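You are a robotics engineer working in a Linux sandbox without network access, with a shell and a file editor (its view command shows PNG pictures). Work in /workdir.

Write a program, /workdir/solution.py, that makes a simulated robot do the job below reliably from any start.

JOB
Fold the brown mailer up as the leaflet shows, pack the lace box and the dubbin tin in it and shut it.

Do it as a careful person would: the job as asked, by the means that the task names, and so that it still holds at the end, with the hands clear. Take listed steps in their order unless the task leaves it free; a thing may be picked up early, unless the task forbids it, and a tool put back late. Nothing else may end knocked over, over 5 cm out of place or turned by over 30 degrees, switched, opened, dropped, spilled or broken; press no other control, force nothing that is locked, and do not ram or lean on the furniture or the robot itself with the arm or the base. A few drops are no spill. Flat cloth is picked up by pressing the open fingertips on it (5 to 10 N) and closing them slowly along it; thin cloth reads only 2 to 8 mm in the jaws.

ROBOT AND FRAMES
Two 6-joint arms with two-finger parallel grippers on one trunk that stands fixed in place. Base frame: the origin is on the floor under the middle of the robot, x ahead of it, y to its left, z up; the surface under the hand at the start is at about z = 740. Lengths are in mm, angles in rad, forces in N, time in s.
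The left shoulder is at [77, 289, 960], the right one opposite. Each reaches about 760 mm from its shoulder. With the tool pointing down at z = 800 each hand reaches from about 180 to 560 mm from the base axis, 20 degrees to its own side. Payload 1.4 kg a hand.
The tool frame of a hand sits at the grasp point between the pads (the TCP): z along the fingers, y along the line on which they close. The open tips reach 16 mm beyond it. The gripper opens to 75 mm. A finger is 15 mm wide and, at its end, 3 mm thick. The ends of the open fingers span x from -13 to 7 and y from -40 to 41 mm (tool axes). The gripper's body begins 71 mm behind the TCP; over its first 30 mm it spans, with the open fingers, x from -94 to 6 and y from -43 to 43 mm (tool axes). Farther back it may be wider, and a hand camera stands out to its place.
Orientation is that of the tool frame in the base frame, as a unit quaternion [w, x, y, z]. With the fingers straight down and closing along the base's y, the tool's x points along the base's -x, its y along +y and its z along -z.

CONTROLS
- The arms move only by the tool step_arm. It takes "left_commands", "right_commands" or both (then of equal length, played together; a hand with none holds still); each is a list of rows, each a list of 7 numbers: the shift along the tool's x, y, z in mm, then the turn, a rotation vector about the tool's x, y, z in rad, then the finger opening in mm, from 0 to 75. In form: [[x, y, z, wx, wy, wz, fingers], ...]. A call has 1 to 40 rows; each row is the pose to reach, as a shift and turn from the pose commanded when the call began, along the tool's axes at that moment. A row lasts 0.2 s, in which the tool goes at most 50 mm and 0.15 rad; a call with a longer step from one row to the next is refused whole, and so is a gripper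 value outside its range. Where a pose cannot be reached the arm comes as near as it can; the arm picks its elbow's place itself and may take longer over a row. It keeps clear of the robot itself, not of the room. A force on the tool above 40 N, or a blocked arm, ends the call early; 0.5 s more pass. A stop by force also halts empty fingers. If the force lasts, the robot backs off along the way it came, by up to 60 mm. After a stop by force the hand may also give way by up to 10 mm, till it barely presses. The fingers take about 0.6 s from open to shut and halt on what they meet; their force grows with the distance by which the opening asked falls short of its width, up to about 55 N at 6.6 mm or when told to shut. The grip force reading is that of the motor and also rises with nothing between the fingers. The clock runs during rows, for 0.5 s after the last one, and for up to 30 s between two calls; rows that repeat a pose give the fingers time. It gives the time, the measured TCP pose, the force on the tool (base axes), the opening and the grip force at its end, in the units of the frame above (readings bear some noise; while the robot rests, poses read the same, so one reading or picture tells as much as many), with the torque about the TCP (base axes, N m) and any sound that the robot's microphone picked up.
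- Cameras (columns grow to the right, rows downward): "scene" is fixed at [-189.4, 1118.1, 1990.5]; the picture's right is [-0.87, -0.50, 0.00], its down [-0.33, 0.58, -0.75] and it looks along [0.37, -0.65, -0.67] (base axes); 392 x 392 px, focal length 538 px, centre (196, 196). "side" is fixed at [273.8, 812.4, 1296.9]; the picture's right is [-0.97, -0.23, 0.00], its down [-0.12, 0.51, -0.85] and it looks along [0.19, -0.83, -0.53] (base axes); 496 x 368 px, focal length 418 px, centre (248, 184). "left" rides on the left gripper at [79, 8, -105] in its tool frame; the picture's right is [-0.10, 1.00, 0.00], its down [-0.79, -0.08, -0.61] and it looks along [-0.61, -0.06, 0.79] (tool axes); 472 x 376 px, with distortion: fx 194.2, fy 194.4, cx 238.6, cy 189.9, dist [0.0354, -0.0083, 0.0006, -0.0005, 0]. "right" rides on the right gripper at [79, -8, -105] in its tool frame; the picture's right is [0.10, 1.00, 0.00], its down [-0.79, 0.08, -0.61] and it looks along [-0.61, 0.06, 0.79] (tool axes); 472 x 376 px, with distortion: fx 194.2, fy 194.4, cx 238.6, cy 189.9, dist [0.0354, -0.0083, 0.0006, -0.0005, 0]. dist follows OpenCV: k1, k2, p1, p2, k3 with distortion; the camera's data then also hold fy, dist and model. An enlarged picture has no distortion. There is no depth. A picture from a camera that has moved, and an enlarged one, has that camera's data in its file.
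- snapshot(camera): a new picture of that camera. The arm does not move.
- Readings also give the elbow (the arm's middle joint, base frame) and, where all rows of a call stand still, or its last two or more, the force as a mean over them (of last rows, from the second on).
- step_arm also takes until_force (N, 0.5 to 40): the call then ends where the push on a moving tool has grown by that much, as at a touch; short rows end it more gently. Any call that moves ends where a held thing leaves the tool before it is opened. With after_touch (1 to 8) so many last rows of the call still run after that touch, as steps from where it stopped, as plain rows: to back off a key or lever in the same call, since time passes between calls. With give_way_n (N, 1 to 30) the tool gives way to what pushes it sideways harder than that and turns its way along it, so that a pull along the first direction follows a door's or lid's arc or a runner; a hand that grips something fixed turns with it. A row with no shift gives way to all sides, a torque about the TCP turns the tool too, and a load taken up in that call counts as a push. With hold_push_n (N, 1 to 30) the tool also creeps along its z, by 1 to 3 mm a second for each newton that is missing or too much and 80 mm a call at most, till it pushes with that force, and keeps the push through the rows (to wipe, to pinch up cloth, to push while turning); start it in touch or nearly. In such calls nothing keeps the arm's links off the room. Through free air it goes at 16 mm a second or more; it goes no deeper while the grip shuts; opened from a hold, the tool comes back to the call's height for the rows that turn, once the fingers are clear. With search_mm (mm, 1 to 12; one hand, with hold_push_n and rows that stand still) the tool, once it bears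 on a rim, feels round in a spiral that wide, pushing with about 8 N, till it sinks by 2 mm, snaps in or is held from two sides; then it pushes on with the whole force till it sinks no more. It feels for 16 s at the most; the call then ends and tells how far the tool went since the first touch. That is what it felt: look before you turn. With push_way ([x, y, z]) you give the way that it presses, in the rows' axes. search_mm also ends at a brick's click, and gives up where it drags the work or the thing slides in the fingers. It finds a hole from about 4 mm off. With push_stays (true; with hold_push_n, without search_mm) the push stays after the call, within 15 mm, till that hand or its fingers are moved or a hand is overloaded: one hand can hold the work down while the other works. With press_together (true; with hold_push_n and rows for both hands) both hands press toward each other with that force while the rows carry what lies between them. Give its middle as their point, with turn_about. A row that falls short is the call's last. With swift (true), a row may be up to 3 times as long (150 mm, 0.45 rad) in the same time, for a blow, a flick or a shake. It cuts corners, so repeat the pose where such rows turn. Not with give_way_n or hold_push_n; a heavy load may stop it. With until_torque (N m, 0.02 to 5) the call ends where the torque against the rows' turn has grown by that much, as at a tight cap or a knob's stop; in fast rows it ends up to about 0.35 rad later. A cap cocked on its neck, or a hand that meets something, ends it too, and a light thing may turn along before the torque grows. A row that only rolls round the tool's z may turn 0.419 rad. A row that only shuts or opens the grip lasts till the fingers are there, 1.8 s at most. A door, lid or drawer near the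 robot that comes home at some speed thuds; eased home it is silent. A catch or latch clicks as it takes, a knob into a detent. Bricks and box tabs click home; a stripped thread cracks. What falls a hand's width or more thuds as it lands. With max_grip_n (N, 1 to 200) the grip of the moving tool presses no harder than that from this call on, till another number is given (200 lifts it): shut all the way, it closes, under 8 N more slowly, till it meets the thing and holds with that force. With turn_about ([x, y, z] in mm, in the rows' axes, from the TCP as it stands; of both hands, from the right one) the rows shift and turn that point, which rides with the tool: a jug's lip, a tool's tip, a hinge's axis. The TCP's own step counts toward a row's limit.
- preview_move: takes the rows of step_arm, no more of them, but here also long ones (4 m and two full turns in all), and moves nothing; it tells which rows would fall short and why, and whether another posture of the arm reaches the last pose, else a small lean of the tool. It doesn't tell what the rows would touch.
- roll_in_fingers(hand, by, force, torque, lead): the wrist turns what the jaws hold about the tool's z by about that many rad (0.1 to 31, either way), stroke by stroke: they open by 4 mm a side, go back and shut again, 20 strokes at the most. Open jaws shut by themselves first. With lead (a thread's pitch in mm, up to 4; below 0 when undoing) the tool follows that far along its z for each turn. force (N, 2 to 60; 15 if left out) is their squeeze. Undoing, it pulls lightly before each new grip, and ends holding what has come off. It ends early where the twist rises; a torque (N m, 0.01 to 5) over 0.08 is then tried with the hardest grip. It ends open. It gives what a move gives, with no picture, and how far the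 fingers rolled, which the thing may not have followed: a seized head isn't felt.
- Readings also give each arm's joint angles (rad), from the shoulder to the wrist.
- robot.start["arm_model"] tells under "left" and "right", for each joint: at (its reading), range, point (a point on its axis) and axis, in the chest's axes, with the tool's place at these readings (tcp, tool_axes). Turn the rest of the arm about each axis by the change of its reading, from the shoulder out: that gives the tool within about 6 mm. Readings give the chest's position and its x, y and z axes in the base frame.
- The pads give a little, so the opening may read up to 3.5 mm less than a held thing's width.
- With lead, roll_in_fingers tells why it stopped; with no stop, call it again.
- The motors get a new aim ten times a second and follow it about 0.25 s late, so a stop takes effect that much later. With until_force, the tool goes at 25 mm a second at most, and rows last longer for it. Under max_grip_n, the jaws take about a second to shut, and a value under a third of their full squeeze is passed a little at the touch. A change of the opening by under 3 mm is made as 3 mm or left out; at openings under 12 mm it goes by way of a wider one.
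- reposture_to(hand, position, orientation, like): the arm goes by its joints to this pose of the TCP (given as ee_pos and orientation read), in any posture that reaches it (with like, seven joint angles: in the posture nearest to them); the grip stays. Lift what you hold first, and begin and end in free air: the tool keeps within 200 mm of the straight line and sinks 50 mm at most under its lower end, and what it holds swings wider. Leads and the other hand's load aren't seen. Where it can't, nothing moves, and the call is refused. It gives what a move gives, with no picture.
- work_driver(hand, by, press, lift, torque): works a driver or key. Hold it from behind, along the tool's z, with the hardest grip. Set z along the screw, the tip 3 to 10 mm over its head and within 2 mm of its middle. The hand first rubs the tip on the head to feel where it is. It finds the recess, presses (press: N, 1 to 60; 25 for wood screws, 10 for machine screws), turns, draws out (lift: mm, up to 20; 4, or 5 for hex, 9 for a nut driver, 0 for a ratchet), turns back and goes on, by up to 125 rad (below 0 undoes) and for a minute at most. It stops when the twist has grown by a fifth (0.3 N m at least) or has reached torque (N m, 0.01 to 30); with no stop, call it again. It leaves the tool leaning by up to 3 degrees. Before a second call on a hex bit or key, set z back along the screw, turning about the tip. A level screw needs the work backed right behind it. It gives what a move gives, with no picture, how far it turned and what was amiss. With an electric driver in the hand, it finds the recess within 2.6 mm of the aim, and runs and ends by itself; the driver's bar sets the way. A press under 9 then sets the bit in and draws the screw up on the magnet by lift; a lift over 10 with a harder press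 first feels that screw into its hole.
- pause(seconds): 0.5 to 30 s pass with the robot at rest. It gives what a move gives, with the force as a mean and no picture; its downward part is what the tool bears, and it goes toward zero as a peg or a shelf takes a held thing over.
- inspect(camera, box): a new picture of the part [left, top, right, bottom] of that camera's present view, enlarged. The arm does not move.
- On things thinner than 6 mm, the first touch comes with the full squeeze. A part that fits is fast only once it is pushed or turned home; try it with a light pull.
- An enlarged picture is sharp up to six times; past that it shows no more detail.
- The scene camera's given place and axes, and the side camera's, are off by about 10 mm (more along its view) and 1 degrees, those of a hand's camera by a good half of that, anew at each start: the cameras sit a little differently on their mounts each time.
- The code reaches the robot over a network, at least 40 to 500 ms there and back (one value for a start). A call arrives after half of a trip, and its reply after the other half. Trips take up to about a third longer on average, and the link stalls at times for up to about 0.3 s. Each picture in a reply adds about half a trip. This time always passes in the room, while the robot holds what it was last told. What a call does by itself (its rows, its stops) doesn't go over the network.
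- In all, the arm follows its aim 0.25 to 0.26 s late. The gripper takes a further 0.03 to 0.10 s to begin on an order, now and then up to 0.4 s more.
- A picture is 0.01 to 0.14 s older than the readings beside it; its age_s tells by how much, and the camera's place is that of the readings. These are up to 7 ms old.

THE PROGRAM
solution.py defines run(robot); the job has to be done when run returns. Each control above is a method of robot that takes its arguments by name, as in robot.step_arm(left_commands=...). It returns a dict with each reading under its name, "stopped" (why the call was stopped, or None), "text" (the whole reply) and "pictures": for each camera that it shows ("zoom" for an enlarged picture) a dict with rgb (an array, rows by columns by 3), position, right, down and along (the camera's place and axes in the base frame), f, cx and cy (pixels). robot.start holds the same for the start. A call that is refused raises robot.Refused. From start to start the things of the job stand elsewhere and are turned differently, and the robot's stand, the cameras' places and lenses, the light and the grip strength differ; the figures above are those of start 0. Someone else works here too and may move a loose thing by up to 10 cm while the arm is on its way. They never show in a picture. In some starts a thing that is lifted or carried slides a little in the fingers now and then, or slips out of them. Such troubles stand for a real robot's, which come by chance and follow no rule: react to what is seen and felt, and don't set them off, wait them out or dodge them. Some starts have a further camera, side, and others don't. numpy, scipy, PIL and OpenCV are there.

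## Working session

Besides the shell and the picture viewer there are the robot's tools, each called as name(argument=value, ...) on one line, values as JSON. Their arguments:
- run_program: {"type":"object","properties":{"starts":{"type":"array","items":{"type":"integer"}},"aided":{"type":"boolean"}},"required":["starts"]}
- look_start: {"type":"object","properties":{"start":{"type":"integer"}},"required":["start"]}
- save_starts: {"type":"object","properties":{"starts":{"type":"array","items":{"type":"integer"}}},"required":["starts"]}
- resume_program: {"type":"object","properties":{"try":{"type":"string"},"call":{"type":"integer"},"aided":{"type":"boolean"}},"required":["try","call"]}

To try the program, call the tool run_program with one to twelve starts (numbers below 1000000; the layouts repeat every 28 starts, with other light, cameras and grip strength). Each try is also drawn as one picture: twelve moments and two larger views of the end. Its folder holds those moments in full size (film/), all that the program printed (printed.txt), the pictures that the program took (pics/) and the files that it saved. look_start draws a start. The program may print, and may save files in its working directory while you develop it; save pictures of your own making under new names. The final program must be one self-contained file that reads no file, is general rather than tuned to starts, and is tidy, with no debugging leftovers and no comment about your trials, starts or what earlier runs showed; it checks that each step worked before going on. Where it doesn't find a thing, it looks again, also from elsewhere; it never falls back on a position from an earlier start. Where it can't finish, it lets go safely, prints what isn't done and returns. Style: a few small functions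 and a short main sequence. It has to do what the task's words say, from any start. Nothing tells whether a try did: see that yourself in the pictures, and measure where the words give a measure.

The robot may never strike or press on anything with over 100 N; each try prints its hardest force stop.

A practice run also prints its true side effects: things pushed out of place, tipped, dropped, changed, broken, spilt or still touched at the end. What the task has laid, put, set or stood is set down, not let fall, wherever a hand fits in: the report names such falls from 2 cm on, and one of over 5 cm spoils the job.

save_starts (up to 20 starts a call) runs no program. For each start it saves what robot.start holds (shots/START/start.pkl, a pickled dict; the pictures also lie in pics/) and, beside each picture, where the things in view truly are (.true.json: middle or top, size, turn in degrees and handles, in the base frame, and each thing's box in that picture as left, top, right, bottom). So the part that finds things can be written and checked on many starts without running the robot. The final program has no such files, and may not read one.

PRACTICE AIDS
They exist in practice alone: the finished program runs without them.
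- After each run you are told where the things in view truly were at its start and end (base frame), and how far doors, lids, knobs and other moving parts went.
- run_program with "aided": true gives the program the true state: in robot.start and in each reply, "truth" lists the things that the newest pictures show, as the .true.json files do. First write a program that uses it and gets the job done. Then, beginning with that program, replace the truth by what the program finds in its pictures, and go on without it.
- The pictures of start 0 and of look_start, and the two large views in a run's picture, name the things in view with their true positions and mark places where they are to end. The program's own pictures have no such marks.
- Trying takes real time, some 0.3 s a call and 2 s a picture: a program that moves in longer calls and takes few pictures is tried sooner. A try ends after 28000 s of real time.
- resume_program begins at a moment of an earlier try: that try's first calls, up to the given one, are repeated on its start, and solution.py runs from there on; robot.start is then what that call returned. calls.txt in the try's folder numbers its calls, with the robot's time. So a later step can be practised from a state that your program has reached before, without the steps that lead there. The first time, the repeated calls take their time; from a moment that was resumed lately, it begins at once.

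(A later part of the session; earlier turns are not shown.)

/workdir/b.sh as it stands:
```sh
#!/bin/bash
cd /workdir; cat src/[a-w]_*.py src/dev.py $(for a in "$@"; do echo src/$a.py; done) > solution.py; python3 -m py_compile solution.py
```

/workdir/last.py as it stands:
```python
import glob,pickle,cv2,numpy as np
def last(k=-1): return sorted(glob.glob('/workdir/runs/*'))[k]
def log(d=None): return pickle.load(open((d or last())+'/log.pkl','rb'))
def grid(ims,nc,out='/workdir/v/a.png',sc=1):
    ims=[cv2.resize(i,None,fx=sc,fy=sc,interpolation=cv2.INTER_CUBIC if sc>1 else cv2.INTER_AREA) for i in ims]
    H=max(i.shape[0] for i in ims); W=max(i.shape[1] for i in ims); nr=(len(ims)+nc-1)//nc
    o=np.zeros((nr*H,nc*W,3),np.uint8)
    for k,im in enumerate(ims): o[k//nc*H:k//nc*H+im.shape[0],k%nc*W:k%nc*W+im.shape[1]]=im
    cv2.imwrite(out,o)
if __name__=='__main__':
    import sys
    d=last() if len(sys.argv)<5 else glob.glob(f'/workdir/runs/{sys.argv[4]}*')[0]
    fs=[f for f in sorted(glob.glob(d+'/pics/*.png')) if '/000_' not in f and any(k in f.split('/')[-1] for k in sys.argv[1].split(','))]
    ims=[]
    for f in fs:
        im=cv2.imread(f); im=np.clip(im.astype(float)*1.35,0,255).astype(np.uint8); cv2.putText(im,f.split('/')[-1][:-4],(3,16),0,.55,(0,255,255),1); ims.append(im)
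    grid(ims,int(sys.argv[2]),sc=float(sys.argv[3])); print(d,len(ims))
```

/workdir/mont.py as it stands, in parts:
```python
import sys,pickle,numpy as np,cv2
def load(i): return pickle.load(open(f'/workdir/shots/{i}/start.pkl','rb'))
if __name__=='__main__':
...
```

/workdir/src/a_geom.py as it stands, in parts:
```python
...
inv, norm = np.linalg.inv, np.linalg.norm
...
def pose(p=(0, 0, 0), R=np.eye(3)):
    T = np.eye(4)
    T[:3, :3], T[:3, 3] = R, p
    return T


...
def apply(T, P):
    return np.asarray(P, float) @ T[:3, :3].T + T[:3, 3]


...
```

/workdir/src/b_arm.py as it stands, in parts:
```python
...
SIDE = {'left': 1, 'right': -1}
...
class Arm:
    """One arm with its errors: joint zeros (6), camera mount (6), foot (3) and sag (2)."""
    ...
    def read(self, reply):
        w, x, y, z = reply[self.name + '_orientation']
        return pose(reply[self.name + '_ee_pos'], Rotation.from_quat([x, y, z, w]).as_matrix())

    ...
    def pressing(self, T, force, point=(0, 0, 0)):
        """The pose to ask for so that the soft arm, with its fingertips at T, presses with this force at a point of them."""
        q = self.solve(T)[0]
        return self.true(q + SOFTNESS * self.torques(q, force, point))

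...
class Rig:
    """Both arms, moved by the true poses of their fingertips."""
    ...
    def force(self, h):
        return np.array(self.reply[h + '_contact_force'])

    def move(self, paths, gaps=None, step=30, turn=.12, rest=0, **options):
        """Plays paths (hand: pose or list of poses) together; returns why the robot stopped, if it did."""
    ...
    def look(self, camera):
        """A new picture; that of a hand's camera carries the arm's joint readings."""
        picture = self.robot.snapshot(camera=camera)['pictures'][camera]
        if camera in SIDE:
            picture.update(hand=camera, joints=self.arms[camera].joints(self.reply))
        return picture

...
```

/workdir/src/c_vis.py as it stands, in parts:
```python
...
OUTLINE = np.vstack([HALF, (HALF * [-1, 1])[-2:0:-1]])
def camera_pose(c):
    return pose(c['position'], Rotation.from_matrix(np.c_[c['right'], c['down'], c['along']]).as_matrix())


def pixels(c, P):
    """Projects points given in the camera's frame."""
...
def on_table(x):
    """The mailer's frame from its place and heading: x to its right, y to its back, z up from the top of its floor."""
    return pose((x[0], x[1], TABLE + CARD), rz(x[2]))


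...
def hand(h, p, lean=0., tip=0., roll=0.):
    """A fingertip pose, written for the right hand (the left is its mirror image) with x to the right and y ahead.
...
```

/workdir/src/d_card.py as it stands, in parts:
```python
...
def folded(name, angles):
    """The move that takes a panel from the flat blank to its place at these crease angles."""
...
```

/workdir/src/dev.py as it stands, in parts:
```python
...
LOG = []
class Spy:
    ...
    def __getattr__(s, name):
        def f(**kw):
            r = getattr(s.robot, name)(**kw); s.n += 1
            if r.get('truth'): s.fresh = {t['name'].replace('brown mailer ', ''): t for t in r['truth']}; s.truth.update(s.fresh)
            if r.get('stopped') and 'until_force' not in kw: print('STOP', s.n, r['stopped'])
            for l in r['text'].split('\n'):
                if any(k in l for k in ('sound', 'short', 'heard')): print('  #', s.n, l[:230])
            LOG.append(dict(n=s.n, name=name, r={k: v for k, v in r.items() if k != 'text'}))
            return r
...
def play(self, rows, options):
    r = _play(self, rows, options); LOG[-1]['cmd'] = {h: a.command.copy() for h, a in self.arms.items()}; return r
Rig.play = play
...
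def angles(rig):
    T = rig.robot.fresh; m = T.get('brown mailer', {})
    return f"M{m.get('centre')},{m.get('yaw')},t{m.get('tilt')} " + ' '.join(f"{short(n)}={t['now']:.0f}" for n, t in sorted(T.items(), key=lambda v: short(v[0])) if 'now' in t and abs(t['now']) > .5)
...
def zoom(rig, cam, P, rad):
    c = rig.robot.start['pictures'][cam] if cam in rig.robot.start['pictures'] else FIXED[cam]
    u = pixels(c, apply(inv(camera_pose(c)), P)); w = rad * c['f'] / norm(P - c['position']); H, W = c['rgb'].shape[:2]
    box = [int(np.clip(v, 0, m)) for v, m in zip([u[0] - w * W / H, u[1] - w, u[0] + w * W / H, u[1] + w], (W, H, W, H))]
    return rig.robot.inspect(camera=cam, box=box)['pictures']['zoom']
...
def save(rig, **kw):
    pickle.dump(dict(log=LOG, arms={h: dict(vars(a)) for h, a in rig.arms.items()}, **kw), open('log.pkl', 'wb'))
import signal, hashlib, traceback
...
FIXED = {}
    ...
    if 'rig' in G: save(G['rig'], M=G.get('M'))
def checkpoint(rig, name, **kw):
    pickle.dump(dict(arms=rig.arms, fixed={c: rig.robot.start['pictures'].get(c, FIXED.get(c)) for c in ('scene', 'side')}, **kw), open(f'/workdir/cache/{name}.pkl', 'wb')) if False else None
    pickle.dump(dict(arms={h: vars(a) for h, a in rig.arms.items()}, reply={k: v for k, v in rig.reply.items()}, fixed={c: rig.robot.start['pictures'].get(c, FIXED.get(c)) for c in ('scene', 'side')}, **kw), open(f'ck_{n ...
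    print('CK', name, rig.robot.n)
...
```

run_program(starts=[0], aided=true)

```text
start 0: the program ran to its end; ended at 117 s after 51 calls; force stops 0; side effects: mailer is still touched; picture: runs/021_start0/film.png
truly, at the start (base frame, mm): brown mailer middle [411.0, -49.0, 741.0], turned -98.0 degrees; lace box middle [647.0, -268.0, 748.0], turned -96.0 degrees; brown mailer inside top [415.0, -50.0, 743.0], turned -98.0 degrees; dubbin tin middle [428.0, 370.0, 749.0], turned 167.0 degrees; brown mailer left front ear middle [340.0, 84.0, 741.0], turned to -0.0 degrees (shut 90.0, open 0.0); brown mailer left wall top middle [435.0, 114.0, 741.0], turned to 0.0 degrees (shut 90.0, open 0.0); brown mailer left outer wall middle [430.0, 80.0, 741.0], turned to -0.0 degrees (shut 90.0, open 0.0); brown mailer left inner wall middle [440.0, 148.0, 741.0], turned to 0.0 degrees (shut 90.0, open 0.0); brown mailer front wall middle [322.0, -36.0, 741.0], turned to 0.0 degrees (shut 90.0, open 0.0); brown mailer left back ear middle [517.0, 58.0, 741.0], turned to 0.0 degrees (shut 90.0, open 0.0); brown mailer back wall middle [501.0, -62.0, 741.0], turned to -0.0 degrees (shut 90.0, open 0.0); brown mailer right front ear middle [305.0, -156.0, 741.0], turned to -0.0 degrees (shut 90.0, open 0.0); brown mailer right inner wall middle [382.0, -246.0, 741.0], turned to 0.0 degrees (shut 90.0, open 0.0); brown mailer left lid wing middle [605.0, 34.0, 741.0], turned to 0.0 degrees (shut 90.0, open 0.0); brown mailer right outer wall middle [392.0, -178.0, 741.0], turned to -0.0 degrees (shut 90.0, open 0.0); brown mailer right wall top middle [387.0, -212.0, 741.0], turned to 0.0 degrees (shut 90.0, open 0.0)
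truly, at the end (base frame, mm): brown mailer middle [414.0, -47.0, 741.0], turned -100.0 degrees; lace box middle [647.0, -268.0, 748.0], turned -96.0 degrees; brown mailer inside top [418.0, -48.0, 743.0], turned -100.0 degrees; dubbin tin middle [428.0, 370.0, 749.0], turned 167.0 degrees; brown mailer front wall middle [350.0, -37.0, 772.0], turned to 79.7 degrees (shut 90.0, open 0.0); brown mailer back wall middle [503.0, -63.0, 741.0], turned to 0.0 degrees (shut 90.0, open 0.0); brown mailer left front ear middle [367.0, 83.0, 771.0], turned to -8.4 degrees (shut 90.0, open 0.0); brown mailer left outer wall middle [436.0, 81.0, 742.0], turned to 0.0 degrees (shut 90.0, open 0.0); brown mailer right outer wall middle [392.0, -176.0, 742.0], turned to 0.0 degrees (shut 90.0, open 0.0); brown mailer right back ear middle [481.0, -182.0, 742.0], turned to 0.0 degrees (shut 90.0, open 0.0); brown mailer left back ear middle [522.0, 57.0, 742.0], turned to 0.1 degrees (shut 90.0, open 0.0); brown mailer left wall top middle [442.0, 115.0, 742.0], turned to -0.0 degrees (shut 90.0, open 0.0); brown mailer right front ear middle [326.0, -155.0, 771.0], turned to -8.4 degrees (shut 90.0, open 0.0); brown mailer lid middle [591.0, -78.0, 741.0], turned to -0.0 degrees (shut 90.0, open 0.0); brown mailer right wall top middle [386.0, -210.0, 742.0], turned to 0.0 degrees (shut 90.0, open 0.0); brown mailer left inner wall middle [447.0, 149.0, 742.0], turned to -0.0 degrees (shut 90.0, open 0.0)
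truly, parts that move: brown mailer left front ear turns from 90 (shut) to 0 (open) degrees: -0 at the start, -21.4 to -0 on the way, -8.4 at the end; brown mailer left wall top turns from 90 (shut) to 0 (open) degrees: 0 at the start, 0 to 0 on the way, -0 at the end; brown mailer left outer wall turns from 90 (shut) to 0 (open) degrees: -0 at the start, -0 to -0 on the way, 0 at the end; brown mailer left inner wall turns from 90 (shut) to 0 (open) degrees: 0 at the start, 0 to 0 on the way, -0 at the end; brown mailer front wall turns from 90 (shut) to 0 (open) degrees: 0 at the start, 0 to 144.8 on the way, 79.7 at the end; brown mailer left back ear turns from 90 (shut) to 0 (open) degrees: 0 at the start, 0 to 0.1 on the way, 0.1 at the end; brown mailer back wall turns from 90 (shut) to 0 (open) degrees: -0 at the start, -0 to -0 on the way, 0 at the end; brown mailer right front ear turns from 90 (shut) to 0 (open) degrees: -0 at the start, -21.4 to -0 on the way, -8.4 at the end
down [ -55.  -128.5    0.2] [ 0.1 -0.9  7.1] M[411.0, -49.0, 741.0],-98.0,t0 
push [ -56.7 -120.5    0.8] [ -0.2 -10.4   0.6] M[411.0, -48.0, 741.0],-98.0,t0 fw=1
up [ -57.2 -117.    23.5] [ -1.4 -11.7  -2. ] M[411.0, -48.0, 741.0],-98.0,t0 fw=22
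down [ -56.3 -126.5    2. ] [-0.9 -4.6 11. ] M[411.0, -48.0, 741.0],-98.0,t0 fw=5
push [ -54.5 -117.4    2.5] [-0.1 -4.5  0.5] M[411.0, -48.0, 741.0],-98.0,t0 fw=7
up [ -55.2 -105.    40.3] [ 0.4 -2.6 -4.5] M[411.0, -48.0, 741.0],-98.0,t0 fw=42
  # 21 left hand out of reach, approached as far as the arm can: row 3 (row 3: the arm would meet the robot's body; short by 9.0 mm and 0.052 rad)
shut [ -55.7 -134.    25.5] [ 0.8  0.3 -0.3] M[411.0, -48.0, 741.0],-98.0,t0 fw=16
in [ -59.  -121.     0.8] [ -0.5 -13.6   9.8] M[411.0, -48.0, 741.0],-98.0,t0 fw=8
top60 42 [ -63.8 -102.2   31.8] [ -2.9 -14.6   7.2] M[414.0, -48.0, 741.0],-100.0,t0 fw=40
back 13 [ -62.5 -114.7    7.6] [-1.3 -5.   2.3] M[414.0, -48.0, 741.0],-100.0,t0 fw=16
top90 93 [-60.9 -60.6  48.9] [-1.6 -4.3 -0.7] M[414.0, -48.0, 741.0],-100.0,t0 fw=87
back 44 [-58.  -94.6  27.2] [ 0.1 -1.3  0.9] M[414.0, -48.0, 741.0],-100.0,t0 fw=46
top110 114 [-55.5 -39.6  50.7] [ 0.3 -2.   1.3] M[414.0, -48.0, 741.0],-100.0,t0 fw=109
back 61 [-56.5 -85.8  38. ] [-0.9  0.1  0.6] M[414.0, -48.0, 741.0],-100.0,t0 fw=57
top125 128 [-57.9 -26.7  45.6] [-0.3 -3.1  1.6] M[414.0, -48.0, 741.0],-100.0,t0 fw=124
back 66 [-55.3 -82.1  40.4] [-0.   1.1  0.6] M[414.0, -48.0, 741.0],-100.0,t0 fw=64
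top140 139 [-57.7 -16.2  41. ] [-1.1 -2.2  4.8] M[414.0, -48.0, 741.0],-100.0,t0 fw=135 lfe=-2 rfe=-2
back 73 [-56.1 -76.6  43.5] [ 0.7  0.3 -0.8] M[414.0, -48.0, 741.0],-100.0,t0 fw=73 lfe=-1 rfe=-1
top155 148 [-56.6  -9.9  33.8] [ 1.1 -6.1  9.7] M[414.0, -48.0, 741.0],-100.0,t0 fw=145 lfe=-21 rfe=-21
back 83 [-56.5 -69.2  47.3] [-0.3  0.1  0.4] M[414.0, -48.0, 741.0],-100.0,t0 fw=80 lfe=-8 rfe=-8
wait [-56.5 -69.2  47.3] [-0.3  0.1  0.4] M[414.0, -47.0, 741.0],-100.0,t0 fw=80 lfe=-8 rfe=-8
 #51 M[414.0, -47.0, 741.0],-100.0,t0 fw=80 lfe=-8 rfe=-8
```

```bash
cd /workdir
head -5 runs/021_start0/calls.txt; tail -3 runs/021_start0/calls.txt
python3 - <<'EOF'
s=open('/workdir/src/dev.py').read()
s=s.replace("LOG[-1]['cmd'] = {h: a.command.copy() for h, a in self.arms.items()}","LOG[-1]['cmd'] = {h: a.command.copy() for h, a in self.arms.items()}; LOG[-1]['gap'] = {h: a.gap for h, a in self.arms.items()}; LOG[-1]['M'] = getattr(self, 'M', None)")
a=s.index("def checkpoint"); b=s.index("VIEWS =")
s=s[:a]+'''def resume(robot, G, run, n):
    import glob
    d = pickle.load(open(glob.glob(f'/workdir/runs/{run}*')[0] + '/log.pkl', 'rb')); e = [e for e in d['log'] if 'cmd' in e and e['n'] <= n][-1]
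    rig = G['rig'] = Rig.__new__(Rig); rig.robot = robot; rig.reply = e['r']; rig.arms = {}; robot.n = n; LOG.extend(v for v in d['log'] if v['n'] <= n)
    for h in SIDE:
        a = rig.arms[h] = Arm.__new__(Arm); vars(a).update(d['arms'][h]); a.command = e['cmd'][h]; a.gap = e.get('gap', {h: a.gap})[h]
    FIXED.update(d.get('fixed') or pickle.load(open('/workdir/shots/0/start.pkl', 'rb'))['pictures']); M = G['M'] = rig.M = d['M'] if e.get('M') is None else e['M']
    return rig, M
'''+s[b:]
s=s.replace("for h, a in rig.arms.items()}, **kw), open('log.pkl'","for h, a in rig.arms.items()}, fixed=FIXED, **kw), open('log.pkl'")
s=s.replace("    G = {}\n","    G = {}; FIXED.update({c: v for c, v in robot.start.get('pictures', {}).items() if c in ('scene', 'side')})\n")
s=s.replace("c = rig.robot.start['pictures'][cam] if cam in rig.robot.start['pictures'] else FIXED[cam]","c = FIXED[cam]")
s=s.replace("LOG.append(dict(n=s.n, name=name, r={k: v for k, v in r.items() if k != 'text'}))","LOG.append(dict(n=s.n, name=name, r={k: v for k, v in r.items() if k not in ('text', 'pictures')}))")
open('/workdir/src/dev.py','w').write(s)
EOF
cat > src/x6.py <<'EOF'
def main(robot, G):
    rig, M = resume(robot, G, '021', 51); h, o = 'left', 'right'; x = 55; a = (15, 33, 90); c = (0, 0, 0)
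    def H(h, p, a, F=(0, 0, 0), c=(0, 0, 0)): return rig.arms[h].pressing(M @ hand(h, p, *a) @ pose(-np.array(c)), M[:3, :3] @ (np.array(F) * [-SIDE[h], 1, 1]), c)
    def P(): return apply(inv(M) @ rig.at(h), c)
    def rep(tag):
        rig.look(h); print(tag, P(), M[:3, :3].T @ rig.force(h), angles(rig)[28:])
    def at(d, F):
        X = folded('front', {'front': d}); return H(h, apply(X, (x, -59 - 47, -5.5)), a, X[:3, 2] * F)
    for top, wait, n in ((140, 0, 1), (140, 0, 4), (140, 8, 1), (140, 30, 1), (155, 0, 1), (155, 20, 1), (170, 0, 1)):
        for k in range(n):
            rig.move({h: [at(d, 6) for d in np.arange(70, top + 1, 5)]}, step=8, rest=1)
            if k == n - 1: rep(f'top{top} {wait} {n}')
            if wait: robot.pause(seconds=wait); rep('held')
            rig.move({h: [at(d, 0) for d in np.arange(top, 69, -5)]}, step=10)
        rep('   back')
EOF
./b.sh x6
```

```text
1 4.6 s step_arm
2 7.0 s step_arm
3 11.2 s step_arm
4 16.2 s step_arm
5 17.4 s step_arm
49 116.6 s pause
50 116.7 s snapshot
51 116.8 s inspect
```

resume_program(try="021_start0", call=51, aided=true)

```text
start 0: the program ran to its end; ended at 262 s after 40 calls; force stops 0; side effects: mailer is still touched; picture: runs/022_start0/film.png
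truly, at the start (base frame, mm): brown mailer middle [411.0, -49.0, 741.0], turned -98.0 degrees; lace box middle [647.0, -268.0, 748.0], turned -96.0 degrees; brown mailer inside top [415.0, -50.0, 743.0], turned -98.0 degrees; dubbin tin middle [428.0, 370.0, 749.0], turned 167.0 degrees; brown mailer left front ear middle [340.0, 84.0, 741.0], turned to -0.0 degrees (shut 90.0, open 0.0); brown mailer left wall top middle [435.0, 114.0, 741.0], turned to 0.0 degrees (shut 90.0, open 0.0); brown mailer left outer wall middle [430.0, 80.0, 741.0], turned to -0.0 degrees (shut 90.0, open 0.0); brown mailer left inner wall middle [440.0, 148.0, 741.0], turned to 0.0 degrees (shut 90.0, open 0.0); brown mailer front wall middle [322.0, -36.0, 741.0], turned to 0.0 degrees (shut 90.0, open 0.0); brown mailer left back ear middle [517.0, 58.0, 741.0], turned to 0.0 degrees (shut 90.0, open 0.0); brown mailer back wall middle [501.0, -62.0, 741.0], turned to -0.0 degrees (shut 90.0, open 0.0); brown mailer right front ear middle [305.0, -156.0, 741.0], turned to -0.0 degrees (shut 90.0, open 0.0); brown mailer right inner wall middle [382.0, -246.0, 741.0], turned to 0.0 degrees (shut 90.0, open 0.0); brown mailer left lid wing middle [605.0, 34.0, 741.0], turned to 0.0 degrees (shut 90.0, open 0.0); brown mailer right outer wall middle [392.0, -178.0, 741.0], turned to -0.0 degrees (shut 90.0, open 0.0); brown mailer right wall top middle [387.0, -212.0, 741.0], turned to 0.0 degrees (shut 90.0, open 0.0)
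truly, at the end (base frame, mm): brown mailer middle [413.0, -46.0, 741.0], turned -100.0 degrees; lace box middle [647.0, -268.0, 748.0], turned -96.0 degrees; brown mailer inside top [417.0, -47.0, 743.0], turned -100.0 degrees; dubbin tin middle [428.0, 370.0, 749.0], turned 167.0 degrees; brown mailer back wall middle [503.0, -62.0, 741.0], turned to 0.0 degrees (shut 90.0, open 0.0); brown mailer front wall middle [356.0, -36.0, 773.0], turned to 91.8 degrees (shut 90.0, open 0.0); brown mailer left front ear middle [360.0, 81.0, 772.0], turned to -36.3 degrees (shut 90.0, open 0.0); brown mailer left outer wall middle [435.0, 82.0, 742.0], turned to 0.0 degrees (shut 90.0, open 0.0); brown mailer right outer wall middle [391.0, -174.0, 742.0], turned to 0.0 degrees (shut 90.0, open 0.0); brown mailer right back ear middle [481.0, -181.0, 742.0], turned to 0.0 degrees (shut 90.0, open 0.0); brown mailer left back ear middle [522.0, 58.0, 742.0], turned to 0.0 degrees (shut 90.0, open 0.0); brown mailer left wall top middle [441.0, 116.0, 742.0], turned to -0.0 degrees (shut 90.0, open 0.0); brown mailer right front ear middle [321.0, -148.0, 772.0], turned to -36.3 degrees (shut 90.0, open 0.0); brown mailer lid middle [590.0, -77.0, 741.0], turned to -0.0 degrees (shut 90.0, open 0.0); brown mailer right wall top middle [385.0, -209.0, 742.0], turned to 0.0 degrees (shut 90.0, open 0.0); brown mailer left inner wall middle [447.0, 150.0, 742.0], turned to -0.0 degrees (shut 90.0, open 0.0)
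truly, parts that move: brown mailer left front ear turns from 90 (shut) to 0 (open) degrees: -0 at the start, -74.2 to -0 on the way, -36.3 at the end; brown mailer left wall top turns from 90 (shut) to 0 (open) degrees: 0 at the start, 0 to 0 on the way, -0 at the end; brown mailer left outer wall turns from 90 (shut) to 0 (open) degrees: -0 at the start, -0 to -0 on the way, 0 at the end; brown mailer left inner wall turns from 90 (shut) to 0 (open) degrees: 0 at the start, 0 to 0 on the way, -0 at the end; brown mailer front wall turns from 90 (shut) to 0 (open) degrees: 0 at the start, 0 to 160.2 on the way, 91.8 at the end; brown mailer left back ear turns from 90 (shut) to 0 (open) degrees: 0 at the start, 0 to 0.1 on the way, 0 at the end; brown mailer back wall turns from 90 (shut) to 0 (open) degrees: -0 at the start, -0 to -0 on the way, 0 at the end; brown mailer right front ear turns from 90 (shut) to 0 (open) degrees: -0 at the start, -74.2 to -0 on the way, -36.3 at the end
top140 0 1 [-59.  -16.7  37.3] [-0.6 -3.1  2.9] 0,t0 fw=138 lfe=-9 rfe=-9
   back [-55.4 -72.2  46.2] [ 1.6  0.8 -0.4] 0,t0 fw=80 lfe=-8 rfe=-8
top140 0 4 [-57.2 -16.9  39. ] [-0.2 -2.3  3.3] 0,t0 fw=137 lfe=-8 rfe=-8
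   back [-56.4 -73.4  44.9] [ 0.4  1.  -0.8] 0,t0 fw=80 lfe=-8 rfe=-8
top140 8 1 [-56.2 -15.1  39.9] [1.3 0.2 2.7] 0,t0 fw=137 lfe=-8 rfe=-8
held [-56.2 -15.1  39.9] [1.3 0.2 2.7] 0,t0 fw=138 lfe=-8 rfe=-8
   back [-55.1 -72.4  46.2] [-0.1  0.8 -0.4] 0,t0 fw=80 lfe=-8 rfe=-8
top140 30 1 [-57.  -16.3  39.9] [-0.3 -0.8  2.6] 0,t0 fw=137 lfe=-8 rfe=-8
held [-57.  -16.3  39.9] [-0.3 -0.8  2.6] 0,t0 fw=137 lfe=-8 rfe=-8
   back [-56.2 -73.4  45.6] [ 0.2  0.9 -0.4] 0,t0 fw=80 lfe=-8 rfe=-8
top155 0 1 [-56.1  -9.7  32.5] [ 0.5 -6.1 11.3] 0,t0 fw=147 lfe=-28 rfe=-28
   back [-54.3 -73.8  45.5] [ 1.4  0.7 -0.5] 0,t0 fw=83 lfe=-10 rfe=-10
top155 20 1 [-57.2 -10.8  32.2] [-0.2 -6.2 11.2] 0,t0 fw=147 lfe=-28 rfe=-28
held [-57.2 -10.8  32.2] [-0.2 -6.2 11.2] 0,t0 fw=148 lfe=-32 rfe=-32
   back [-57.1 -74.2  45.1] [-0.5  0.4 -0.6] 0,t0 fw=88 lfe=-16 rfe=-16
top170 0 1 [-56.7  -5.6  20.3] [-0.5 -7.5 12.7] 0,t0 fw=160 lfe=-74 rfe=-74
   back [-56.8 -73.4  44.5] [-0.   0.8 -0.5] 0,t0 fw=92 lfe=-36 rfe=-36
```

```bash
cd /workdir
cat mont.py geo.py | head -40; cat > t3.py <<'EOF'
from kit import *
from last import grid
ims=[]
M=on_table([350,0,-75])
for i in range(28):
    s=pickle.load(open(f'shots/{i}/start.pkl','rb')); c=s['pictures']['scene']
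    X,Y=np.meshgrid(np.arange(860,60,-4.),np.arange(600,-520,-4.),indexing='ij')
    u=pixels(c,apply(inv(camera_pose(c)),np.stack([X,Y,0*X+740],-1))).astype(np.float32)
    im=cv2.remap(c['rgb'][...,::-1].copy(),u[...,0],u[...,1],cv2.INTER_LINEAR); im=np.clip(im*1.3,0,255).astype(np.uint8)
    P=apply(M,np.c_[OUTLINE,0*OUTLINE[:,0]]); cv2.polylines(im,[np.c_[(600-P[:,1])/4,(860-P[:,0])/4].astype(np.int32)],True,(0,0,255),1)
    cv2.putText(im,str(i),(3,16),0,.55,(0,255,255),1); ims.append(im)
grid(ims,5)
EOF
python3 t3.py
```

```text
import sys,pickle,numpy as np,cv2
def load(i): return pickle.load(open(f'/workdir/shots/{i}/start.pkl','rb'))
if __name__=='__main__':
    cam=sys.argv[1]; ids=[int(a) for a in sys.argv[4:]]; sc=float(sys.argv[2]); nc=int(sys.argv[3])
    ims=[]
    for i in ids:
        p=load(i)['pictures']
        if cam not in p: continue
        im=cv2.resize(p[cam]['rgb'][:,:,::-1],None,fx=sc,fy=sc,interpolation=cv2.INTER_CUBIC)
        cv2.putText(im,str(i),(5,20),0,0.7,(0,255,255),2); ims.append(im)
    H=max(i.shape[0] for i in ims); W=max(i.shape[1] for i in ims)
    nr=(len(ims)+nc-1)//nc
    out=np.zeros((nr*H,nc*W,3),np.uint8)
    for k,im in enumerate(ims): out[k//nc*H:k//nc*H+im.shape[0],k%nc*W:k%nc*W+im.shape[1]]=im
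    cv2.imwrite('/workdir/v/m.png',out)
import json,glob,numpy as np,collections
def truth(i):
    T={}
    for f in glob.glob(f'/workdir/shots/{i}/pics/*.true.json'):
        for t in json.load(open(f))['things']: T[t['name']]=t
    return T
def pose(i):
    T=truth(i); m=T['brown mailer']
    a=np.array(T['brown mailer left inner wall']['centre'][:2]) if 'brown mailer left inner wall' in T else None
    b=np.array(T['brown mailer right inner wall']['centre'][:2]) if 'brown mailer right inner wall' in T else None
    yaw=np.radians(m['yaw'])
    if a is not None and b is not None: yaw=np.arctan2(*(b-a)[::-1])
    return np.array(m['centre'][:2]),yaw
if __name__=='__main__':
  D=collections.defaultdict(lambda:collections.defaultdict(list))
  for i in range(28):
    T=truth(i); c,yaw=pose(i)
    R=np.array([[np.cos(yaw),-np.sin(yaw)],[np.sin(yaw),np.cos(yaw)]])
    for n,t in T.items():
        if 'mailer' not in n: continue
        for k in('centre','pivot','top','handles','axis'):
            if k in t:
                v=np.array(t[k]).reshape(-1)[:2]
                D[n][k].append(R.T@(v-(0 if k=='axis' else c)))
  for n in D: print(n[13:].ljust(18),{k:(np.round(np.mean(v,0),1).tolist()) for k,v in D[n].items()},len(D[n]['centre']), np.round(np.std(D[n]['centre'],0),1) if len(D[n]['centre']) else '')
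```

View /workdir/v/a.png

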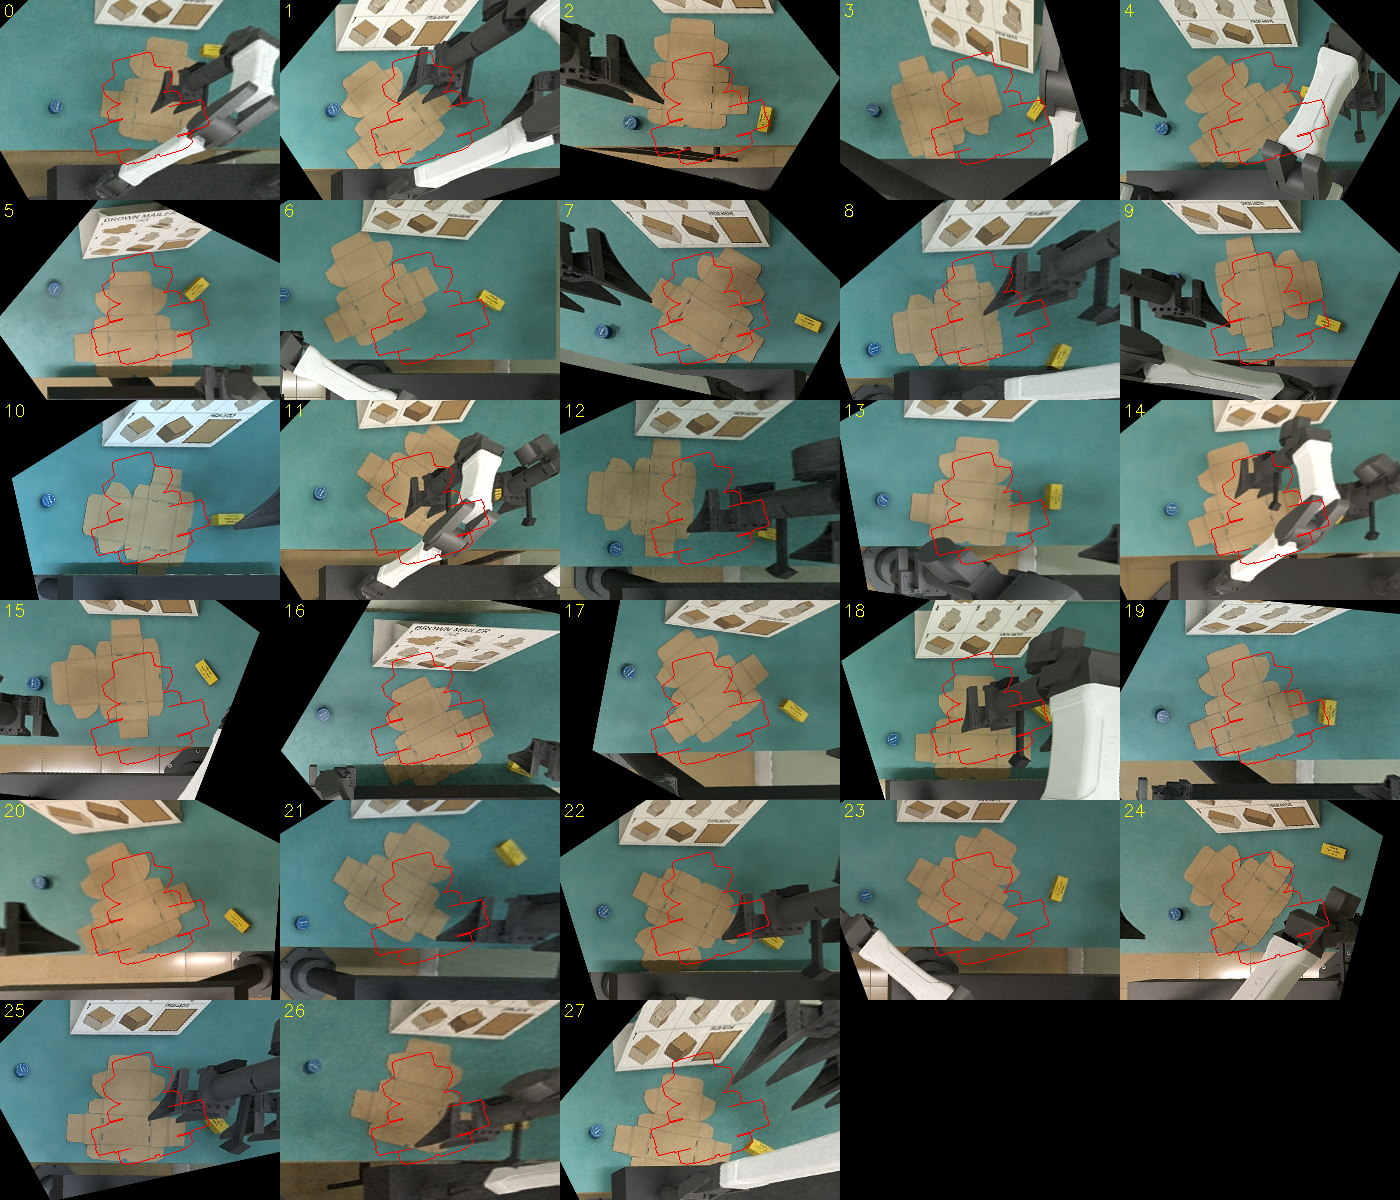

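```bash
cd /workdir && ls -la . src runs | head -100
```

```text
.:
total 1324
drwxr-xr-x 11 agent agent   4096 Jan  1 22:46 .
drwxr-xr-x 22 root  root    4096 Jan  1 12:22 ..
drwxr-xr-x  2 agent agent   4096 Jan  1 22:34 __pycache__
-rwxr-xr-x  1 agent agent    146 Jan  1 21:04 b.sh
drwxr-xr-x  2 agent agent   4096 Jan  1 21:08 cache
-rw-r--r--  1 agent agent 655379 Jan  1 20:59 cal2.pkl
-rw-r--r--  1 agent agent 577442 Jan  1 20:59 cal41.pkl
-rw-r--r--  1 agent agent   3879 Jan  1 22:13 clear.py
drwxr-xr-x  2 agent agent   4096 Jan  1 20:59 dev
-rw-r--r--  1 agent agent   1284 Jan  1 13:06 geo.py
-rw-r--r--  1 agent agent   2000 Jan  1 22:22 kit.py
-rw-r--r--  1 agent agent   1100 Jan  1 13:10 last.py
-rw-r--r--  1 agent agent    765 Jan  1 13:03 mont.py
drwxr-xr-x  2 agent agent   4096 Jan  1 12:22 pics
drwxr-xr-x 24 agent agent   4096 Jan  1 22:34 runs
drwxr-xr-x 30 agent agent   4096 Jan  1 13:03 shots
-rw-r--r--  1 agent agent  24807 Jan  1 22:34 solution.py
drwxr-xr-x  2 agent agent   4096 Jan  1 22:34 src
drwxr-xr-x  3 agent agent   4096 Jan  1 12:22 start0
-rw-r--r--  1 agent agent    792 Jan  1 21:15 t.py
-rw-r--r--  1 agent agent    307 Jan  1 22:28 t1.py
-rw-r--r--  1 agent agent   1684 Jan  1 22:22 t2.py
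-rw-r--r--  1 agent agent    681 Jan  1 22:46 t3.py
drwxr-xr-x  2 agent agent   4096 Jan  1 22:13 v

runs:
total 96
drwxr-xr-x 24 agent agent 4096 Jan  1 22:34 .
drwxr-xr-x 11 agent agent 4096 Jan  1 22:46 ..
drwxr-xr-x  4 agent agent 4096 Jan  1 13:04 003_start2
drwxr-xr-x  4 agent agent 4096 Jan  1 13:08 004_start0
drwxr-xr-x  4 agent agent 4096 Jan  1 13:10 005_start0
drwxr-xr-x  4 agent agent 4096 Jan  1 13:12 006_start13
drwxr-xr-x  4 agent agent 4096 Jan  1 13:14 006_start2
drwxr-xr-x  4 agent agent 4096 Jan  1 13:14 006_start41
drwxr-xr-x  4 agent agent 4096 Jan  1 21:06 007_start0
drwxr-xr-x  4 agent agent 4096 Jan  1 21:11 008_start0
drwxr-xr-x  4 agent agent 4096 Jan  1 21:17 009_start0
drwxr-xr-x  4 agent agent 4096 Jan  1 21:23 010_start0
drwxr-xr-x  4 agent agent 4096 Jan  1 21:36 011_start0
drwxr-xr-x  4 agent agent 4096 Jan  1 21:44 012_start0
drwxr-xr-x  4 agent agent 4096 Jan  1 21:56 013_start0
drwxr-xr-x  4 agent agent 4096 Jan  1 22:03 014_start0
drwxr-xr-x  4 agent agent 4096 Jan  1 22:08 015_start0
drwxr-xr-x  4 agent agent 4096 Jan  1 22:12 016_start0
drwxr-xr-x  4 agent agent 4096 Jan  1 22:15 017_start0
drwxr-xr-x  4 agent agent 4096 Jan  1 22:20 018_start0
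drwxr-xr-x  4 agent agent 4096 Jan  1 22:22 019_start0
drwxr-xr-x  4 agent agent 4096 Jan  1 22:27 020_start0
drwxr-xr-x  4 agent agent 4096 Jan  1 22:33 021_start0
drwxr-xr-x  4 agent agent 4096 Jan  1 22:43 022_start0

src:
total 64
drwxr-xr-x  2 agent agent 4096 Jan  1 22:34 .
drwxr-xr-x 11 agent agent 4096 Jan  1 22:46 ..
-rw-r--r--  1 agent agent 1290 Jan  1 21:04 a_geom.py
-rw-r--r--  1 agent agent 7834 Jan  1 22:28 b_arm.py
-rw-r--r--  1 agent agent 7314 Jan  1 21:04 c_vis.py
-rw-r--r--  1 agent agent 1952 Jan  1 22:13 d_card.py
-rw-r--r--  1 agent agent 5404 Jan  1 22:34 dev.py
-rw-r--r--  1 agent agent 1712 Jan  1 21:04 x1.py
-rw-r--r--  1 agent agent 1455 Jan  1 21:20 x2.py
-rw-r--r--  1 agent agent 1685 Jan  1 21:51 x3.py
-rw-r--r--  1 agent agent 2324 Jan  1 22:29 x4.py
-rw-r--r--  1 agent agent 1223 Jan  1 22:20 x5.py
-rw-r--r--  1 agent agent 1013 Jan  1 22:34 x6.py
```

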